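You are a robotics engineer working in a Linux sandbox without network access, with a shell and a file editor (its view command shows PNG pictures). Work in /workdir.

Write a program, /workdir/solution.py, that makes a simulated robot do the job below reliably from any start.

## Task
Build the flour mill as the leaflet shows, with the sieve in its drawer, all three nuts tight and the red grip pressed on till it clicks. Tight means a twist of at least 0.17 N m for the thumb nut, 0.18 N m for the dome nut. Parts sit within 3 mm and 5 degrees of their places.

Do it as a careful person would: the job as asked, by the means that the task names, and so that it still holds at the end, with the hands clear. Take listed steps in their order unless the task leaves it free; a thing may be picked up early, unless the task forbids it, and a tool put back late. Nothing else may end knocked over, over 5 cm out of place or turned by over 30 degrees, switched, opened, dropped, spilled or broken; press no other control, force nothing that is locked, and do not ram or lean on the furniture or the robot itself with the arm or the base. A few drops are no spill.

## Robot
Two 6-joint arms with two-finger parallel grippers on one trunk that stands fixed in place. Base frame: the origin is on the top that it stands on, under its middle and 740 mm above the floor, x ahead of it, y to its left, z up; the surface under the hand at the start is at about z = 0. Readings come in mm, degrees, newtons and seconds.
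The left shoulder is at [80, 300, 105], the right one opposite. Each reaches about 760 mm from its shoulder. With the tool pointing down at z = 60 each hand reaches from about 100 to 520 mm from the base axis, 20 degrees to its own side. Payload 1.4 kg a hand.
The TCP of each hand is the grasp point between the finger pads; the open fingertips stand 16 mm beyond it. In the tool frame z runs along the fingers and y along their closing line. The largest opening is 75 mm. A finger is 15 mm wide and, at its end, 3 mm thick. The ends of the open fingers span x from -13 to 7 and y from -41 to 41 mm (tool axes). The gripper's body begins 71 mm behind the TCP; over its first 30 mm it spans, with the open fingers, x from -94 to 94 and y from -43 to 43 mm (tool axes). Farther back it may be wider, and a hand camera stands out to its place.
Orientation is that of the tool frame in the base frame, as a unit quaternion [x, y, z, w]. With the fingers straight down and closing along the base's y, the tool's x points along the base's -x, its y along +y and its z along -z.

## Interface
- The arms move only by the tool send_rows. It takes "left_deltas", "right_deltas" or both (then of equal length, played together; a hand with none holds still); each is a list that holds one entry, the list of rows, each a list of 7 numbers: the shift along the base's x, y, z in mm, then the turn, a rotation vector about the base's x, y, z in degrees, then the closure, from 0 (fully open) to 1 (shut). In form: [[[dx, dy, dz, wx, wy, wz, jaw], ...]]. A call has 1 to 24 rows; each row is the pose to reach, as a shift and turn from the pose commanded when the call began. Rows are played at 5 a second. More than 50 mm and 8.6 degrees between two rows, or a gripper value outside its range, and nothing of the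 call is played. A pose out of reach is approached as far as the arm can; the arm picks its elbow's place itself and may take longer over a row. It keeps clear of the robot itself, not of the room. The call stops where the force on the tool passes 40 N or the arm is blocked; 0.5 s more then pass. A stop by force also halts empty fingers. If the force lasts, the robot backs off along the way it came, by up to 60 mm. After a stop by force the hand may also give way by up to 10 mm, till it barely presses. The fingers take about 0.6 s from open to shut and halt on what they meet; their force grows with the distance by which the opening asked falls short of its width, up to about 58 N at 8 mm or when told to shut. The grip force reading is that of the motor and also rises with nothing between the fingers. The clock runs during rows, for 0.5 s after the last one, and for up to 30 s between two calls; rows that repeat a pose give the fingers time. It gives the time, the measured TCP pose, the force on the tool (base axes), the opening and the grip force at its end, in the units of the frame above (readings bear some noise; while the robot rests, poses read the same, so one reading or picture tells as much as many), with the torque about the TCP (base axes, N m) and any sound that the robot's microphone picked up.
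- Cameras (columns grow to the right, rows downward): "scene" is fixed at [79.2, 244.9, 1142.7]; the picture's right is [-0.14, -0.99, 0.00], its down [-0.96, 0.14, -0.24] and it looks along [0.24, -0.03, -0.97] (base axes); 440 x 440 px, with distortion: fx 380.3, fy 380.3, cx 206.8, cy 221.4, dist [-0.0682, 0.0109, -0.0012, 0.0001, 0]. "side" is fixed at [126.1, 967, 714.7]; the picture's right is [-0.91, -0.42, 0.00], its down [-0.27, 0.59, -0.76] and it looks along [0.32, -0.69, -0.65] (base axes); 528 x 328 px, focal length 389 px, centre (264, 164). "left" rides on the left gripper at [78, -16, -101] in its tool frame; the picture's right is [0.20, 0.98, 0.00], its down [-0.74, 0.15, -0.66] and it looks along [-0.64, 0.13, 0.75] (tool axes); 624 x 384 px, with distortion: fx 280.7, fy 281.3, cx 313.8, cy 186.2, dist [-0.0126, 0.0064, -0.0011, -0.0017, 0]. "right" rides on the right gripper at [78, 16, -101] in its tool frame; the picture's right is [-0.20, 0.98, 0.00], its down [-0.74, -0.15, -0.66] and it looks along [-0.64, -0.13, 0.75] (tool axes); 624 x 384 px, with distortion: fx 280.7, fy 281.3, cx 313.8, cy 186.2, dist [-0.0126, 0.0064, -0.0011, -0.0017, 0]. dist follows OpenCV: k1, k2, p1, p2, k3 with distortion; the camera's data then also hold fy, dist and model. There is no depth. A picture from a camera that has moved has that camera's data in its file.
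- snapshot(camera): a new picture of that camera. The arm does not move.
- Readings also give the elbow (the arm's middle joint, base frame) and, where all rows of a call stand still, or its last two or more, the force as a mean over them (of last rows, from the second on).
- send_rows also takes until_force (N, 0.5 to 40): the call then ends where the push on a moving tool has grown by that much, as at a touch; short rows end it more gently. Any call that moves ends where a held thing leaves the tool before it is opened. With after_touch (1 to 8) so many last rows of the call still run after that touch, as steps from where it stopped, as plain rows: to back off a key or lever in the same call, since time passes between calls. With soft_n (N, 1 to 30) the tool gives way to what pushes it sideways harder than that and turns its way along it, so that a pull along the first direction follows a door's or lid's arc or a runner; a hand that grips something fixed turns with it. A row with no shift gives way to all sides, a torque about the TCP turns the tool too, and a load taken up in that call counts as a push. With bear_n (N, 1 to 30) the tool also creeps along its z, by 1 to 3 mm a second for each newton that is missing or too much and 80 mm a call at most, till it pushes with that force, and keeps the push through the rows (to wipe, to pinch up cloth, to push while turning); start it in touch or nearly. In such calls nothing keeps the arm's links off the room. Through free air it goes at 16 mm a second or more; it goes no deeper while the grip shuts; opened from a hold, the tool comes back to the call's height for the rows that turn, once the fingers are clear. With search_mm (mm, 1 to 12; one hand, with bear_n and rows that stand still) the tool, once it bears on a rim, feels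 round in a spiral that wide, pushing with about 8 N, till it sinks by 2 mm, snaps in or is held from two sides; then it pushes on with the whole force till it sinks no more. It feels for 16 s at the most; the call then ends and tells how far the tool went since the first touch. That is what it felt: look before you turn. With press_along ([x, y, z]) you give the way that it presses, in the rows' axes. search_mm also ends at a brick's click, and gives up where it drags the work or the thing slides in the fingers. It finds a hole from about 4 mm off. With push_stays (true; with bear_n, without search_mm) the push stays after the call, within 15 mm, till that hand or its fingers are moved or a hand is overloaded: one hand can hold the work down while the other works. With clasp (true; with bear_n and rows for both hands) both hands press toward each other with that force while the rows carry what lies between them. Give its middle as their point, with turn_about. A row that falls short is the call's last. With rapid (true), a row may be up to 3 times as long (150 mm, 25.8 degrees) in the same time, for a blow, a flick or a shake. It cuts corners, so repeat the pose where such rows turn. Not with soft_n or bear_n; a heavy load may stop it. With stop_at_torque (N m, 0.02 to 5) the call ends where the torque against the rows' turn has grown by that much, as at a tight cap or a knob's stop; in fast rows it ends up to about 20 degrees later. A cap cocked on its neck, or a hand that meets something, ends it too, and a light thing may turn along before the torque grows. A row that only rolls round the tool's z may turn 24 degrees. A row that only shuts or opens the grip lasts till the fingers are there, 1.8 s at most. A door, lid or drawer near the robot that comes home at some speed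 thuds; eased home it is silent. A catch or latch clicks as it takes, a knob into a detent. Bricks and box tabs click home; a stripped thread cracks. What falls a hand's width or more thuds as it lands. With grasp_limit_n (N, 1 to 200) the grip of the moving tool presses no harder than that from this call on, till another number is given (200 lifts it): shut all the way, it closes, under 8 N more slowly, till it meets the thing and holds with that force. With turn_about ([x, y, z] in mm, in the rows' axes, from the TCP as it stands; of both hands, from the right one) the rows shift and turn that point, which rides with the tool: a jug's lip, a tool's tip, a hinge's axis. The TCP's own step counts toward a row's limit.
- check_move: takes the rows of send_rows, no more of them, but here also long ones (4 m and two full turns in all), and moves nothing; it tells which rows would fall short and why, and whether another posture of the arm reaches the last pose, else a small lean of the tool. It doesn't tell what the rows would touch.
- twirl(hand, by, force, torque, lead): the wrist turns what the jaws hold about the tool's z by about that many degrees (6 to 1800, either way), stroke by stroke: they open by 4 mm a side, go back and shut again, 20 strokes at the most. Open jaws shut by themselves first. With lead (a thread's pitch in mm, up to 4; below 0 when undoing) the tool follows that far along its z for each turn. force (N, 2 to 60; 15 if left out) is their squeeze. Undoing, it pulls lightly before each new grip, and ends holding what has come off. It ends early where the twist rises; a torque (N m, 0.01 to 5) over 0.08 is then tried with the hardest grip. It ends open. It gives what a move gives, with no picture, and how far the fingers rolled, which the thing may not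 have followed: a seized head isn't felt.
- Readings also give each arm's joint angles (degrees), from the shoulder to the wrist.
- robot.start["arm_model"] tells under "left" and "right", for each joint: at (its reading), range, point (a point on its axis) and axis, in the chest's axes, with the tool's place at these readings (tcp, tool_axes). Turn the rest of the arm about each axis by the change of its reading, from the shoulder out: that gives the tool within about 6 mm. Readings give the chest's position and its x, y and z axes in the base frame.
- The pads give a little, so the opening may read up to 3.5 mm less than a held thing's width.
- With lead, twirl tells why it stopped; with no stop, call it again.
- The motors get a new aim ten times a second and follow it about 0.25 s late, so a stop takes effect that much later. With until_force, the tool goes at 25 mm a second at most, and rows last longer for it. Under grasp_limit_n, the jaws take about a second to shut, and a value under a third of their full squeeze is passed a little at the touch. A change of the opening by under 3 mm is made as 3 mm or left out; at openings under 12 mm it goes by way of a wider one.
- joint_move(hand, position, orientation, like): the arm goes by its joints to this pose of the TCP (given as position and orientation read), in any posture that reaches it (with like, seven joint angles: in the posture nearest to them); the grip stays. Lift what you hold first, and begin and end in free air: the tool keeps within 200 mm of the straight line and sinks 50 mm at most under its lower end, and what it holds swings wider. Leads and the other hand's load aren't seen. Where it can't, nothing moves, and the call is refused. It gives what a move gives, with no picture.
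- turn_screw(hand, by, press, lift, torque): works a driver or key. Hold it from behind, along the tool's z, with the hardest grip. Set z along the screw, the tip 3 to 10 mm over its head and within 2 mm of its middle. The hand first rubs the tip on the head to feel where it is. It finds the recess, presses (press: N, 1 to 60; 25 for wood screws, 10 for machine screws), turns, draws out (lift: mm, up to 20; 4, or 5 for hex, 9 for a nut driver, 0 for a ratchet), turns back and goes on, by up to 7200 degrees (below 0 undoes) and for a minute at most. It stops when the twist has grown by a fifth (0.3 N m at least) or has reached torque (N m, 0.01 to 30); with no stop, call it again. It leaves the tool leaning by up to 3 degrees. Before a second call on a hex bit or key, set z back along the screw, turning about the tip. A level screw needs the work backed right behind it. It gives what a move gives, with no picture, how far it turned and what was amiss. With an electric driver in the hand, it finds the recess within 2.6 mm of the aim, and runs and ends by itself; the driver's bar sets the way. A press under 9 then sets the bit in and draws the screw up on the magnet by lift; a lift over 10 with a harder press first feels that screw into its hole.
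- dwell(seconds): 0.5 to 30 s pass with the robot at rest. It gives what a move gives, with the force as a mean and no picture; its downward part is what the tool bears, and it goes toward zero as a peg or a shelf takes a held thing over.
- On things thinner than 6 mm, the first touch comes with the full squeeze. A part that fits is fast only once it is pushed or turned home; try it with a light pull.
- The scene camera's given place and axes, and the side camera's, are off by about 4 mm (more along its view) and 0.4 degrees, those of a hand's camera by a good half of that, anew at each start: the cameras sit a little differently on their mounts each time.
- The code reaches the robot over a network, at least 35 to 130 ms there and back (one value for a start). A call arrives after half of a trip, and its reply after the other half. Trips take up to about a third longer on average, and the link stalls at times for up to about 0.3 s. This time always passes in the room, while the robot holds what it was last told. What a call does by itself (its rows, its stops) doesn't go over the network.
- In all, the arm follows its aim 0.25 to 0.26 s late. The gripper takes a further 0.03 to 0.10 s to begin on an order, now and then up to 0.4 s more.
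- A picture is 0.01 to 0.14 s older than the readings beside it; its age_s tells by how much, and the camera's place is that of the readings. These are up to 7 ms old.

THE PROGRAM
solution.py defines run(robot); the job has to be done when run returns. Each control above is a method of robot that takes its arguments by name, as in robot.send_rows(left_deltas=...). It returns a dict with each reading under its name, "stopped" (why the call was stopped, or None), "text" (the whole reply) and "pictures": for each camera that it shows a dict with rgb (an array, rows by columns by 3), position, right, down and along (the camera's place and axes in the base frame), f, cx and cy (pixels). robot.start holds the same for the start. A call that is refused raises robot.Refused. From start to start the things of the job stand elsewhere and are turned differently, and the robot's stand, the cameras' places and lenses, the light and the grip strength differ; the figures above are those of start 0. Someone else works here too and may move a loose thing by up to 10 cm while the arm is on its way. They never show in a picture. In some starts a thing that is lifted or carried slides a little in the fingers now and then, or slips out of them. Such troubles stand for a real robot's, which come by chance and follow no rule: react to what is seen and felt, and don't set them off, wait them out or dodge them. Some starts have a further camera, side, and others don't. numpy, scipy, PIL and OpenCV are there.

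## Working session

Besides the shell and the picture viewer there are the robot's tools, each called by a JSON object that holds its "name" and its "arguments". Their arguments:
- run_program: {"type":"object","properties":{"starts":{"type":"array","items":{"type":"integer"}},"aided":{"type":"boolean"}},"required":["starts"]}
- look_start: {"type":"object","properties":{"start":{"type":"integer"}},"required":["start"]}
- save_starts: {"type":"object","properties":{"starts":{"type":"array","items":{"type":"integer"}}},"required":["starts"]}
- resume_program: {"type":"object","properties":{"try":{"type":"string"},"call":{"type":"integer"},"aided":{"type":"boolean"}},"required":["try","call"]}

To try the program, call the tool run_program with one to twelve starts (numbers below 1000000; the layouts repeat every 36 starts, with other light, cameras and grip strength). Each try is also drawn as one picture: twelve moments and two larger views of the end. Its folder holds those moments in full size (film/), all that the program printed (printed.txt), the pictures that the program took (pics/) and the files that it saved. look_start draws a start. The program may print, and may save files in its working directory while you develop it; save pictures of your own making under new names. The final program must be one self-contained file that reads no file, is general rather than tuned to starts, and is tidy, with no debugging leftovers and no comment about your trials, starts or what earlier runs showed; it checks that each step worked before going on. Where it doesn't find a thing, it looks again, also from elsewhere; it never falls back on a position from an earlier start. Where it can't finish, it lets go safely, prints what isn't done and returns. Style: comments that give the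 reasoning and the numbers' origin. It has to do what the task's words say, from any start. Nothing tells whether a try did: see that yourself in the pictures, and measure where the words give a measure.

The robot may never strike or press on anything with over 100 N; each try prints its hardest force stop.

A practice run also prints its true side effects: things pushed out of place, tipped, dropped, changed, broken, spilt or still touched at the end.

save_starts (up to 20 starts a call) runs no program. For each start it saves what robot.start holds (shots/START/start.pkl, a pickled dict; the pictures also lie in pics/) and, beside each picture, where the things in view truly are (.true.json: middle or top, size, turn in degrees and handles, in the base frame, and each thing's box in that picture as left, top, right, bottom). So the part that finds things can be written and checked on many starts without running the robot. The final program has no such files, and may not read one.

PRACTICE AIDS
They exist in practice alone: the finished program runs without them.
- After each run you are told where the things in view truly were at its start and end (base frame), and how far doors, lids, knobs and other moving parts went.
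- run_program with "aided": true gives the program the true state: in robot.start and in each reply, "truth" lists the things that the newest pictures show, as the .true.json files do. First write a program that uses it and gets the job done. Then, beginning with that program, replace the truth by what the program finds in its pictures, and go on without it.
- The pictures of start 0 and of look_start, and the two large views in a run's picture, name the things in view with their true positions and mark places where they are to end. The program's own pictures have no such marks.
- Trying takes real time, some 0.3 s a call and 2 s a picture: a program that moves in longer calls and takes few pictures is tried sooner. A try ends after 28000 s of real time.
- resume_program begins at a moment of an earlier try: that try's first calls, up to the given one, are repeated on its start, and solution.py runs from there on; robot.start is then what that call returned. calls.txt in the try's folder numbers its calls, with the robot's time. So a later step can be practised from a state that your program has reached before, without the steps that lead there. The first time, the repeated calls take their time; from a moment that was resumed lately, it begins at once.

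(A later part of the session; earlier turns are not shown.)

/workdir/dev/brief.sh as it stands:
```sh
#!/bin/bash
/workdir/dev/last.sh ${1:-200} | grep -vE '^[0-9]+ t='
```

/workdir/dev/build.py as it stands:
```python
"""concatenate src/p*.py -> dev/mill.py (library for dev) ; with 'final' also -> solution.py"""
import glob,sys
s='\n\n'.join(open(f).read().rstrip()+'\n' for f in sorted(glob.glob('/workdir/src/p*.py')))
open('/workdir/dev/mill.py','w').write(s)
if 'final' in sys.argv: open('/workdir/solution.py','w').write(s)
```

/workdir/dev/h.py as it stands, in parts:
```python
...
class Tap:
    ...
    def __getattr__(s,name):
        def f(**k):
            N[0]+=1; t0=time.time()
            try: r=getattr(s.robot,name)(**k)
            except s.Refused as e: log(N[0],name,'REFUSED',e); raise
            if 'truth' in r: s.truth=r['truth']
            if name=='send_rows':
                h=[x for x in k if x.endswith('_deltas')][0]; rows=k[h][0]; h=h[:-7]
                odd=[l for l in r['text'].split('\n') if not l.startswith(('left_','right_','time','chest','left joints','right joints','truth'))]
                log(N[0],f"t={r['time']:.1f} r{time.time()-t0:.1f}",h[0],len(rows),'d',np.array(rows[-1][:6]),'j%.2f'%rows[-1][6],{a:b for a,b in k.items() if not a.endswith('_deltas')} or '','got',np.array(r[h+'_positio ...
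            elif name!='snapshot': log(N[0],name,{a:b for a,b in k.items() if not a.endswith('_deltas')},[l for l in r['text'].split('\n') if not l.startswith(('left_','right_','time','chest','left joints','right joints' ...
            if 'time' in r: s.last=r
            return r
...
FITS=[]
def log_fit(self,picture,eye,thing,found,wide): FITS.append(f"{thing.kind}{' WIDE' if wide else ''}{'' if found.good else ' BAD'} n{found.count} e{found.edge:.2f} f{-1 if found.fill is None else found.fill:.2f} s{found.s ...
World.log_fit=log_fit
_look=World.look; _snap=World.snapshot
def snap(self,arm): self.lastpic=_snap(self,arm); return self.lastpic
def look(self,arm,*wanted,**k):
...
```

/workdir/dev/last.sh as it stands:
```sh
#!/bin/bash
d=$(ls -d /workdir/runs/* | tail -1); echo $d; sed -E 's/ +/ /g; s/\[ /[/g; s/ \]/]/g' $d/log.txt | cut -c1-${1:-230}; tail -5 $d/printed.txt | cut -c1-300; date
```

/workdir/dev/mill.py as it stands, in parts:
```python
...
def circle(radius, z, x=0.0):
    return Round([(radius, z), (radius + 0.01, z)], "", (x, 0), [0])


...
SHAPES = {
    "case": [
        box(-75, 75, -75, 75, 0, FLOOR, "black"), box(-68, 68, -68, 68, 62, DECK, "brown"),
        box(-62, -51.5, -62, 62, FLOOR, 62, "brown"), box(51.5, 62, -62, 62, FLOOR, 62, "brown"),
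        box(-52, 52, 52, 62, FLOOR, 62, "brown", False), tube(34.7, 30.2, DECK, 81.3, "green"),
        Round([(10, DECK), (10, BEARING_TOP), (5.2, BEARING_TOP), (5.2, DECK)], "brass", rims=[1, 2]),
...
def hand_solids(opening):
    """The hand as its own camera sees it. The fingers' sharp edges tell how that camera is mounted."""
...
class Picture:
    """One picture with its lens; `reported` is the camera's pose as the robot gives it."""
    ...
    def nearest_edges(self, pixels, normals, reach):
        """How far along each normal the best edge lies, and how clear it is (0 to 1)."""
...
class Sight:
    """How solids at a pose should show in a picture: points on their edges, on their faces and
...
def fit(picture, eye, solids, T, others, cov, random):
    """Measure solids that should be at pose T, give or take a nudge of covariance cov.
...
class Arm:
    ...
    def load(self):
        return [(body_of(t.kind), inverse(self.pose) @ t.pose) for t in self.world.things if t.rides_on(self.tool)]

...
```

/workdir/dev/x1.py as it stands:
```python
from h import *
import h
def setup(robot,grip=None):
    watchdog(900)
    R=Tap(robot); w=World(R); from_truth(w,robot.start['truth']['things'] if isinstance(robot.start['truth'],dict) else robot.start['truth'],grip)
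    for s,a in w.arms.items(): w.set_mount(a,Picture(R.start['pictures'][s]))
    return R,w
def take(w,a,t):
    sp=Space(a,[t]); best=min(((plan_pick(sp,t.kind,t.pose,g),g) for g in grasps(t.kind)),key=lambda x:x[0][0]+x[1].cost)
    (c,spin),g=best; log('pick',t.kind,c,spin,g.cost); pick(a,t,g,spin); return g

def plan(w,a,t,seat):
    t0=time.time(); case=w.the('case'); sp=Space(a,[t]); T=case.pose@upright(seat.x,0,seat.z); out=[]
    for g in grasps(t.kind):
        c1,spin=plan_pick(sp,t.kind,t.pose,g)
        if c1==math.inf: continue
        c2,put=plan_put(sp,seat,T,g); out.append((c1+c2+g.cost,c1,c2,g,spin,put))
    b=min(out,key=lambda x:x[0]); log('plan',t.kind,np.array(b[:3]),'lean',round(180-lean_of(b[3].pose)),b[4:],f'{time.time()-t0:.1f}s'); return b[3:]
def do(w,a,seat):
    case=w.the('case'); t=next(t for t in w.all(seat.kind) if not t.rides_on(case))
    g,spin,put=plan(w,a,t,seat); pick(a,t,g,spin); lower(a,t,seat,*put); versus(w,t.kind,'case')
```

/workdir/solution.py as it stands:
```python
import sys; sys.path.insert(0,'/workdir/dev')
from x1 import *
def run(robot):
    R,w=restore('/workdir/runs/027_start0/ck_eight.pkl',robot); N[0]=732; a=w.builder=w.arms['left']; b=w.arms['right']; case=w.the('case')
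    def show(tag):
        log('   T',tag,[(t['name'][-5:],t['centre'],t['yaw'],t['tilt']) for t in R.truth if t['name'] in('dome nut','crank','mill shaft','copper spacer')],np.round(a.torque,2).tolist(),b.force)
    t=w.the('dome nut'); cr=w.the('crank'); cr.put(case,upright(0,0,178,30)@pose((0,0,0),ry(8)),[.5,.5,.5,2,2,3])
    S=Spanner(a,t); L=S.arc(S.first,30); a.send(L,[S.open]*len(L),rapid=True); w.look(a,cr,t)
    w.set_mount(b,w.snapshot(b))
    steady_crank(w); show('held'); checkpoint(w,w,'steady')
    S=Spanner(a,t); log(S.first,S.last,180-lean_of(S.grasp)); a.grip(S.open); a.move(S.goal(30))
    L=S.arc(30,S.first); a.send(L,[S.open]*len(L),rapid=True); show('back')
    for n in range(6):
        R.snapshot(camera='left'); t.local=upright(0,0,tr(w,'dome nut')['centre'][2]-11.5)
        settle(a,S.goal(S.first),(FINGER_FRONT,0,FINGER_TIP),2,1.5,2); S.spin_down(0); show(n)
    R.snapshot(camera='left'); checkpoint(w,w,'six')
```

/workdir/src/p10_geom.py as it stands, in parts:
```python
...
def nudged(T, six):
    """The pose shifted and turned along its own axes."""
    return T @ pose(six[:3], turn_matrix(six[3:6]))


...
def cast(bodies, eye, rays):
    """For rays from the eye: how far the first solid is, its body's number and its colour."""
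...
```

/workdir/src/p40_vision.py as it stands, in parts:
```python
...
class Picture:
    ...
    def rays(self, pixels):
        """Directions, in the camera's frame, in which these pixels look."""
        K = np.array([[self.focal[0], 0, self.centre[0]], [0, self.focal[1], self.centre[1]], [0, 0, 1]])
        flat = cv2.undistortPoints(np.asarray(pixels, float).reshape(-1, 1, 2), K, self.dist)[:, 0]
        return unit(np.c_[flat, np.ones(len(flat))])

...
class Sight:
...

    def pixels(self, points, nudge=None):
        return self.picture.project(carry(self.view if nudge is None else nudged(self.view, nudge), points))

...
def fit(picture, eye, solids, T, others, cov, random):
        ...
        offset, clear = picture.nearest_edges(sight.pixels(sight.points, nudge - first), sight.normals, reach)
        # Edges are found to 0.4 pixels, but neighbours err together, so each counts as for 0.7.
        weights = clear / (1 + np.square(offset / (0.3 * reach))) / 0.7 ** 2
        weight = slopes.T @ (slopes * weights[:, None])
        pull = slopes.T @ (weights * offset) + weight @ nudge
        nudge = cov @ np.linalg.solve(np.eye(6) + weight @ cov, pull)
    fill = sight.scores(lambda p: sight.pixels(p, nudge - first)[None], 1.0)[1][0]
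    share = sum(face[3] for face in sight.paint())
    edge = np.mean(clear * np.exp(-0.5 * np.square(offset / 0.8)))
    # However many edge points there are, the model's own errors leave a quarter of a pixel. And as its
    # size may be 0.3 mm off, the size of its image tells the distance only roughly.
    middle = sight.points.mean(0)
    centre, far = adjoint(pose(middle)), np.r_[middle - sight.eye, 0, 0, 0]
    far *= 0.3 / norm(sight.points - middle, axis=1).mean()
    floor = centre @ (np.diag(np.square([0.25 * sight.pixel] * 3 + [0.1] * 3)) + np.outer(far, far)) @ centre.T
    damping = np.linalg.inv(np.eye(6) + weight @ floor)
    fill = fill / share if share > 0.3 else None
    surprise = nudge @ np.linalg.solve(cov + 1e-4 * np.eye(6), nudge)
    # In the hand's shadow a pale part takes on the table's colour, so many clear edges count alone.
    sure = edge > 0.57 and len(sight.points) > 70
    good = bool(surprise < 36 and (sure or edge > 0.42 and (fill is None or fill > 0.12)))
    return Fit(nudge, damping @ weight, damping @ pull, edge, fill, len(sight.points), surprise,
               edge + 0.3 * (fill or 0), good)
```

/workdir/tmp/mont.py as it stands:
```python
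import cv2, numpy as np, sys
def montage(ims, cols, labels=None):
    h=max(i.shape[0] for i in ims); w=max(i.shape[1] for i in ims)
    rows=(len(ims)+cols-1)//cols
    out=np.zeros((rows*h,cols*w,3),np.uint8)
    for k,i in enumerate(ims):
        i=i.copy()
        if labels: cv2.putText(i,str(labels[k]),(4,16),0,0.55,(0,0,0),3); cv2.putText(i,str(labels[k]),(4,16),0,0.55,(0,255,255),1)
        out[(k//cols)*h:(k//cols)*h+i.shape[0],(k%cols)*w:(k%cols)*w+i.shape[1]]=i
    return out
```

View /workdir/tmp/m.png

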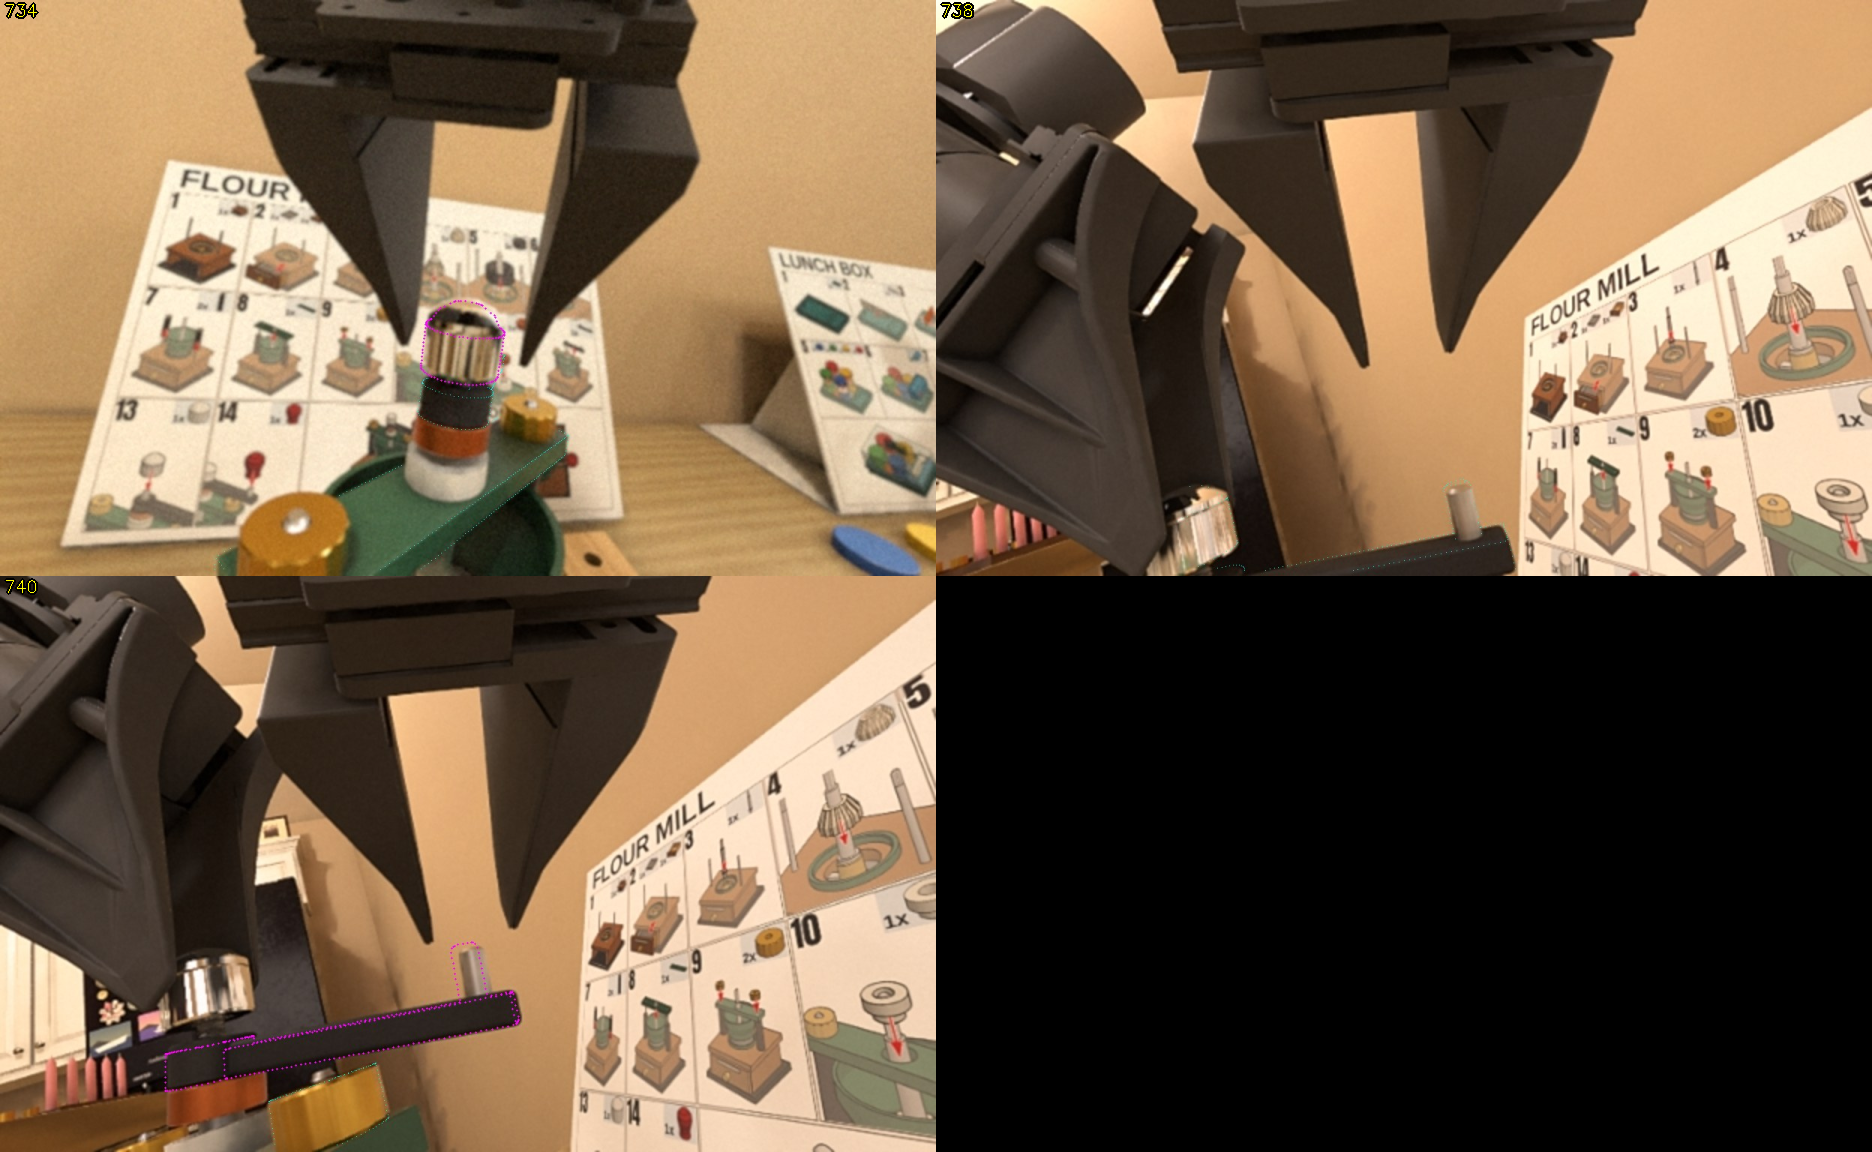

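```bash
cd /workdir; python - <<'EOF'
s=open('/workdir/src/p40_vision.py').read()
s=s.replace('''    def pixels(self, points, nudge=None):''','''    def contrasts(self):
        """1 for edge points with different materials on their two sides, less for creases in one."""
        pixels = self.pixels(self.points)
        sides = [cast(self.bodies, self.eye, self.picture.rays(pixels + k * self.normals) @ self.view[:3, :3])[2]
                 for k in (-1.5, 1.5)]
        return np.where((sides[0] == sides[1]) & (sides[0] != ""), 0.3, 1.0)

    def pixels(self, points, nudge=None):''')
s=s.replace('''    edge = np.mean(clear * np.exp(-0.5 * np.square(offset / 0.8)))''','''    edge = np.average(clear * np.exp(-0.5 * np.square(offset / 0.8)), weights=sight.contrasts())''')
s=s.replace('''    sure = edge > 0.57 and len(sight.points) > 70
    good = bool(surprise < 36 and (sure or edge > 0.42 and (fill is None or fill > 0.12)))''','''    sure = edge > 0.57 and len(sight.points) > 70
    least = 0.32 if solids[0].colour == "mirror" else 0.42  # a mirror's outline is faint in places
    good = bool(surprise < 36 and (sure or edge > least and (fill is None or fill > 0.12)))''')
open('/workdir/src/p40_vision.py','w').write(s)
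EOF
python dev/build.py; sed -i 's/t=w.the(.dome nut.); cr=w.the(.crank.);/t=w.the("dome nut"); t.loosen([1.5,1.5,0,0,0,0]); cr=w.the("crank");/; s/\[.5,.5,.5,2,2,3\]/[1.5,1.5,.5,2,2,3]/' solution.py
```

```text
(no output)
```

{"name": "resume_program", "arguments": {"try": "027_start0", "call": 732, "aided": true}}

```text
start 0: the program crashed; ended at 1157 s after 8 calls; force stops 0; side effects: none; picture: runs/030_start0/film.png
truly, at the start (base frame, mm): mill case middle [398.0, 226.0, 85.0], turned -91.0 degrees; flour drawer middle [185.0, 432.0, 24.0], turned 13.0 degrees; flour sieve middle [353.0, 386.0, 10.0], turned 175.0 degrees; mill shaft middle [480.0, 94.0, 72.0], turned -89.0 degrees; grinding cone middle [227.0, 244.0, 13.0], turned 120.0 degrees; grinding ring middle [264.0, 83.0, 14.0], turned 20.0 degrees; mill hopper middle [476.0, -16.0, 23.0], turned -91.0 degrees; pillar middle [368.0, 91.0, 41.0], turned -89.0 degrees; pillar middle [424.0, 93.0, 41.0], turned -89.0 degrees; bridge bar middle [390.0, 584.0, 5.0], turned 3.0 degrees; bearing bush middle [154.0, 114.0, 9.0], turned 124.0 degrees; copper spacer middle [450.0, -101.0, 5.0], turned -49.0 degrees; crank middle [607.0, 546.0, 12.0], turned 104.0 degrees; thumb nut middle [309.0, 2.0, 6.0], turned -82.0 degrees; thumb nut middle [372.0, -57.0, 6.0], turned -23.0 degrees; dome nut middle [208.0, -104.0, 12.0], turned -16.0 degrees
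truly, at the end (base frame, mm): mill case middle [377.0, 239.0, 85.0], turned -52.0 degrees; flour drawer middle [185.0, 432.0, 24.0], turned 13.0 degrees; flour sieve middle [345.0, 395.0, 10.0], turned 172.0 degrees; mill shaft middle [378.0, 238.0, 133.0], turned -23.0 degrees; grinding cone middle [377.0, 238.0, 100.0], turned 155.0 degrees; grinding ring middle [377.0, 238.0, 88.0], turned 115.0 degrees; mill hopper middle [377.0, 239.0, 117.0], turned -81.0 degrees; pillar middle [411.0, 195.0, 110.0], turned -79.0 degrees; pillar middle [342.0, 283.0, 110.0], turned -84.0 degrees; bridge bar middle [377.0, 239.0, 151.0], turned -52.0 degrees; bearing bush middle [378.0, 238.0, 156.0], turned -127.0 degrees; copper spacer middle [378.0, 238.0, 173.0], turned 30.0 degrees; crank middle [418.0, 222.0, 184.0], turned -22.0 degrees; thumb nut middle [411.0, 195.0, 162.0], turned -55.0 degrees; thumb nut middle [342.0, 283.0, 162.0], turned 13.0 degrees; dome nut middle [379.0, 238.0, 207.0], turned 158.0 degrees
Traceback (most recent call last):
  File "solution.py", line 10, in run
    steady_crank(w); show('held'); checkpoint(w,w,'steady')
    ~~~~~~~~~~~~^^^
  File "/workdir/dev/mill.py", line 1799, in steady_crank
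    reach_for(helper, crank, grasp, 0, (45, 20, 8))
    ~~~~~~~~~^^^^^^^^^^^^^^^^^^^^^^^^^^^^^^^^^^^^^^
  File "/workdir/dev/mill.py", line 1365, in reach_for
    raise Trouble(f"the {thing.kind} is not where it was")
mill.Trouble: the crank is not where it was
```

```bash
cd /workdir; dev/brief.sh 290
```

```text
/workdir/runs/030_start0
734 look 1.1s bridge n185 e0.55 f0.70 s2 d0.6 | crank n101 e0.68 f0.54 s6 d2.6 | dome nut n116 e0.44 f-1.00 s4 d1.7
 * steady 2.5796097470018347 65 -118
738 look 1.0s crank n144 e0.66 f0.55 s9 d8.7 | dome nut n46 e0.71 f-1.00 s3 d1.7
740 look 1.2s crank BAD n313 e0.40 f0.58 s2 d0.6 | thumb nut n116 e0.81 f0.84 s5 d2.4
    reach_for(helper, crank, grasp, 0, (45, 20, 8))
    ~~~~~~~~~^^^^^^^^^^^^^^^^^^^^^^^^^^^^^^^^^^^^^^
  File "/workdir/dev/mill.py", line 1365, in reach_for
    raise Trouble(f"the {thing.kind} is not where it was")
mill.Trouble: the crank is not where it was
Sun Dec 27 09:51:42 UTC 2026
```

```bash
cd /workdir; python - <<'EOF'
s=open('dev/h.py').read()
s=s.replace('''def log_fit(self,picture,eye,thing,found,wide): FITS''','''def log_fit(self,picture,eye,thing,found,wide):
    link=self.belief.link(thing,eye)
    with open('fits.pkl','ab') as f: pickle.dump(dict(n=N[0],lens=(picture.focal,picture.centre,picture.dist),table=picture.table,eye=eye.pose,kind=thing.kind,T=thing.pose,cov=link@self.belief.cov@link.T,nudge=found.nudge,edge=found.edge,fill=found.fill,good=found.good,wide=wide,others=[(t.kind,t.pose) for t in self.things if t.known and t is not thing],hands=[(a.width,a.pose) for a in self.arms.values()]),f)
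    FITS''')
open('dev/h.py','w').write(s)
EOF
cat > dev/fv.py <<'EOF'
"""fv.py run n:kind ... -> refit offline, crop views with per-point scores in tmp/m.png"""
from h import *
sys.path.insert(0,'/workdir/tmp')
from mont import montage
def rundir(r): return sorted(glob.glob('/workdir/runs/*'))[-1] if r=='-' else sorted(glob.glob(f'/workdir/runs/{r}*'))[0]
def records(d):
    L=[]
    with open(d+'/fits.pkl','rb') as f:
        while True:
            try: L.append(pickle.load(f))
            except EOFError: return L
def picture(d,r):
    f=glob.glob(f"{d}/pics/{r['n']:03d}_*.png")[0]; F,c,dist=r['lens']
    p=Picture(dict(rgb=cv2.imread(f)[:,:,::-1],right=(1,0,0),down=(0,1,0),along=(0,0,1),position=(0,0,0),f=F[0],fy=F[1],cx=c[0],cy=c[1],dist=dist)); p.table=r['table']; p.flip='scene' not in f and 'side' not in f; return p
def others(r): return [(SHAPES[k],T) for k,T in r['others']]+[([s for s in hand_solids(round(w,1)) if s.reach],T) for w,T in r['hands']]
def refit(d,r,p=None,extra=0):
    p=p or picture(d,r); return p,fit(p,r['eye'],SHAPES[r['kind']],r['T'],others(r),r['cov']+extra,np.random.default_rng(0))
def view(p,r,F,size=500):
    s=Sight(p,r['eye'],SHAPES[r['kind']],nudged(r['T'],F.nudge),others(r)); u=s.pixels(s.points)
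    off,clear=p.nearest_edges(u,s.normals,2.0); sc=clear*np.exp(-.5*(off/.8)**2)
    c=(u.min(0)+u.max(0))/2; z=min(8,size/(np.ptp(u,axis=0).max()+16)); sg=-1 if p.flip else 1
    M=np.array([[sg*z,0,size/2-sg*z*c[0]],[0,sg*z,size/2-sg*z*c[1]]]); im=cv2.warpAffine(p.rgb[:,:,::-1].copy(),M,(size,size),flags=cv2.INTER_CUBIC)
    for q,k in zip(u@M[:,:2].T+M[:,2],sc): cv2.circle(im,tuple(np.round(q).astype(int)),1,(0,255,0) if k>.5 else (0,255,255) if k>.25 else (255,0,255),-1)
    return im
if __name__=='__main__':
    d=rundir(sys.argv[1]); L=records(d); ims=[];names=[]
    for a in sys.argv[2:]:
        n,k=a.split(':'); r=next(r for r in L if r['n']==int(n) and r['kind'].startswith(k)); p,F=refit(d,r)
        print(a,'e%.2f'%F.edge,F.fill,F.count,F.nudge,'sig',np.sqrt(np.diag(r['cov'])),F.good); ims.append(view(p,r,F)); names.append(a+' %.2f'%F.edge)
    cv2.imwrite('/workdir/tmp/m.png',montage(ims,min(3,len(ims)),names))
EOF
```

```text
(no output)
```

{"name": "resume_program", "arguments": {"try": "027_start0", "call": 732, "aided": true}}

```text
start 0: the program crashed; ended at 1158 s after 8 calls; force stops 0; side effects: none; picture: runs/031_start0/film.png
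truly, at the start (base frame, mm): mill case middle [398.0, 226.0, 85.0], turned -91.0 degrees; flour drawer middle [185.0, 432.0, 24.0], turned 13.0 degrees; flour sieve middle [353.0, 386.0, 10.0], turned 175.0 degrees; mill shaft middle [480.0, 94.0, 72.0], turned -89.0 degrees; grinding cone middle [227.0, 244.0, 13.0], turned 120.0 degrees; grinding ring middle [264.0, 83.0, 14.0], turned 20.0 degrees; mill hopper middle [476.0, -16.0, 23.0], turned -91.0 degrees; pillar middle [368.0, 91.0, 41.0], turned -89.0 degrees; pillar middle [424.0, 93.0, 41.0], turned -89.0 degrees; bridge bar middle [390.0, 584.0, 5.0], turned 3.0 degrees; bearing bush middle [154.0, 114.0, 9.0], turned 124.0 degrees; copper spacer middle [450.0, -101.0, 5.0], turned -49.0 degrees; crank middle [607.0, 546.0, 12.0], turned 104.0 degrees; thumb nut middle [309.0, 2.0, 6.0], turned -82.0 degrees; thumb nut middle [372.0, -57.0, 6.0], turned -23.0 degrees; dome nut middle [208.0, -104.0, 12.0], turned -16.0 degrees
truly, at the end (base frame, mm): mill case middle [377.0, 239.0, 85.0], turned -52.0 degrees; flour drawer middle [185.0, 432.0, 24.0], turned 13.0 degrees; flour sieve middle [345.0, 395.0, 10.0], turned 172.0 degrees; mill shaft middle [378.0, 238.0, 133.0], turned -23.0 degrees; grinding cone middle [377.0, 238.0, 100.0], turned 155.0 degrees; grinding ring middle [377.0, 238.0, 88.0], turned 115.0 degrees; mill hopper middle [377.0, 239.0, 117.0], turned -81.0 degrees; pillar middle [411.0, 195.0, 110.0], turned -79.0 degrees; pillar middle [342.0, 283.0, 110.0], turned -84.0 degrees; bridge bar middle [377.0, 239.0, 151.0], turned -52.0 degrees; bearing bush middle [378.0, 238.0, 156.0], turned -127.0 degrees; copper spacer middle [378.0, 238.0, 173.0], turned 30.0 degrees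; crank middle [418.0, 222.0, 184.0], turned -22.0 degrees; thumb nut middle [411.0, 195.0, 162.0], turned -55.0 degrees; thumb nut middle [342.0, 283.0, 162.0], turned 13.0 degrees; dome nut middle [379.0, 238.0, 207.0], turned 158.0 degrees
Traceback (most recent call last):
  File "solution.py", line 10, in run
    steady_crank(w); show('held'); checkpoint(w,w,'steady')
    ~~~~~~~~~~~~^^^
  File "/workdir/dev/mill.py", line 1799, in steady_crank
    reach_for(helper, crank, grasp, 0, (45, 20, 8))
    ~~~~~~~~~^^^^^^^^^^^^^^^^^^^^^^^^^^^^^^^^^^^^^^
  File "/workdir/dev/mill.py", line 1365, in reach_for
    raise Trouble(f"the {thing.kind} is not where it was")
mill.Trouble: the crank is not where it was
```

```bash
cd /workdir; export PYTHONPATH=$PYTHONPATH:/workdir/tmp:/workdir/dev:/workdir/src OMP_NUM_THREADS=1; python dev/fv.py - 740:crank 738:crank 734:dome
```

```text
Traceback (most recent call last):
  File "/workdir/dev/fv.py", line 28, in <module>
    n,k=a.split(':'); r=next(r for r in L if r['n']==int(n) and r['kind'].startswith(k)); p,F=refit(d,r)
                                                                                              ~~~~~^^^^^
  File "/workdir/dev/fv.py", line 17, in refit
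    p=p or picture(d,r); return p,fit(p,r['eye'],SHAPES[r['kind']],r['T'],others(r),r['cov']+extra,np.random.default_rng(0))
           ~~~~~~~^^^^^
  File "/workdir/dev/fv.py", line 13, in picture
    f=glob.glob(f"{d}/pics/{r['n']:03d}_*.png")[0]; F,c,dist=r['lens']
      ~~~~~~~~~~~~~~~~~~~~~~~~~~~~~~~~~~~~~~~~~^^^
IndexError: list index out of range
```

View /workdir/tmp/m.png

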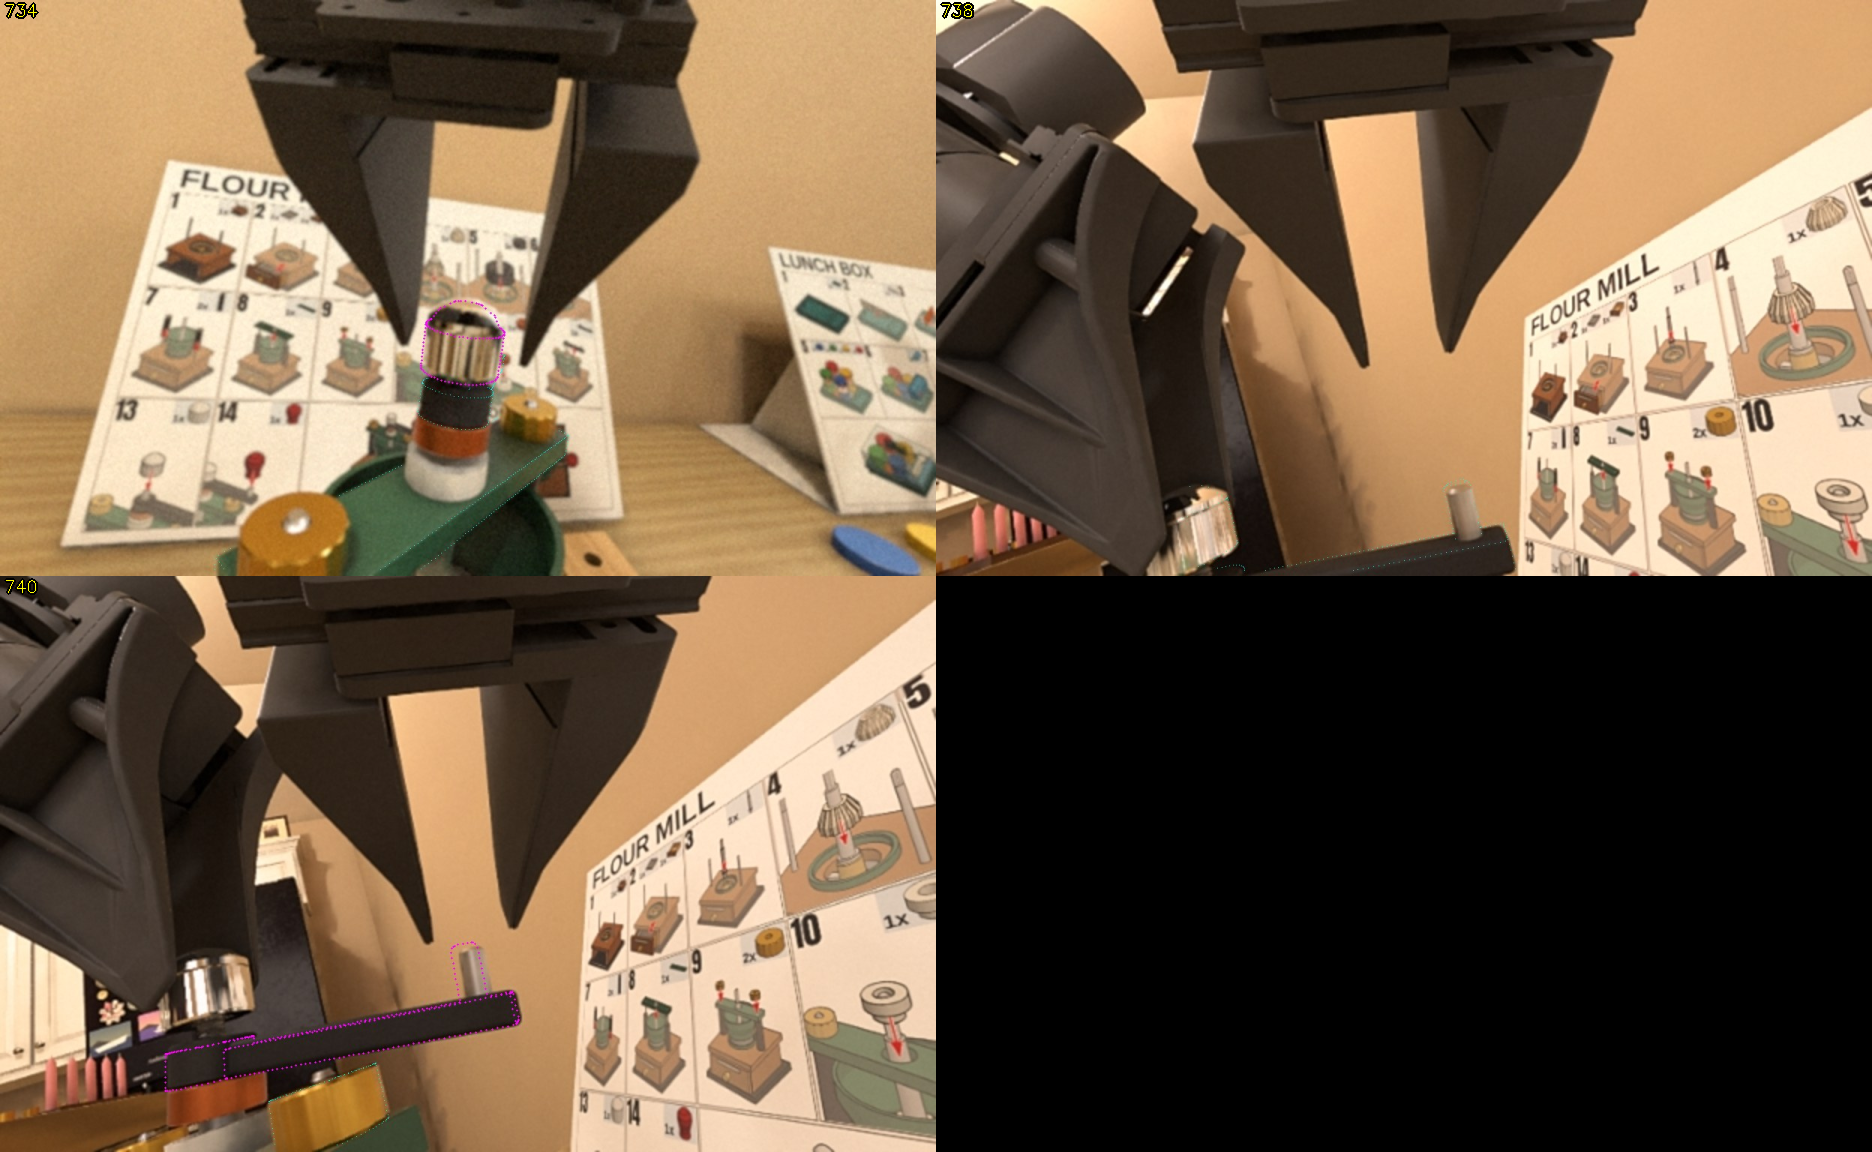

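```bash
cd /workdir; export PYTHONPATH=$PYTHONPATH:/workdir/tmp:/workdir/dev:/workdir/src OMP_NUM_THREADS=1; ls runs/031*/pics | tail -8; ls runs/031*/pics | wc -l; ls runs/025*/pics | head -8; grep -c snapshot runs/031*/calls.txt; du -sh runs; df -h /workdir | tail -1
```

```text
815_left.json
815_left.png
816_right.json
816_right.png
819_right.json
819_right.png
821_right.json
821_right.png
10
627_left.json
627_left.png
631_left.json
631_left.png
633_left.json
633_left.png
635_left.json
635_left.png
211
374M	runs
/dev/vda        252G  2.0G   80G   3% /
```

```bash
cd /workdir; export PYTHONPATH=$PYTHONPATH:/workdir/tmp:/workdir/dev:/workdir/src OMP_NUM_THREADS=1; python - <<'EOF'
s=open('dev/h.py').read()
s=s.replace("            if 'truth' in r: s.truth=r['truth']\n","            if 'truth' in r: s.truth=r['truth']\n            if name=='snapshot':\n                c=k['camera']; os.makedirs('raw',exist_ok=True); pickle.dump({a:b for a,b in r['pictures'][c].items() if a!='rgb'},open(f'raw/{N[0]:04d}_{c}.pkl','wb')); cv2.imwrite(f'raw/{N[0]:04d}_{c}.png',r['pictures'][c]['rgb'][:,:,::-1],[cv2.IMWRITE_PNG_COMPRESSION,1])\n")
open('dev/h.py','w').write(s)
s=open('dev/fv.py').read()
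s=s.replace("pics/{r['n']:03d}_*.png","raw/{r['n']:04d}_*.png")
open('dev/fv.py','w').write(s)
EOF
d=$(ls -d runs/031*); mkdir $d/raw; cp $d/pics/821_right.png $d/raw/0740_right.png; cp $d/pics/819_right.png $d/raw/0738_right.png; cp $d/pics/815_left.png $d/raw/0734_left.png;  python dev/fv.py - 740:crank 738:crank 734:dome
```

```text
740:crank e0.36 0.6170542240142823 320 [-0.4 -0.5  0.9 -0.2 -0.2  0.3] sig [1.2 2.3 1.4 0.4 0.3 0.6] False
738:crank e0.63 0.5500825047492981 166 [-0.9 12.4 -7.8  4.2 -1.8  1.3] sig [22.   9.2 25.7  3.2  2.5  2.6] True
734:dome e0.44 None 116 [1.2 0.3 1.1 0.  0.  0. ] sig [1.6 1.5 0.6 0.2 0.1 0.1] True
```

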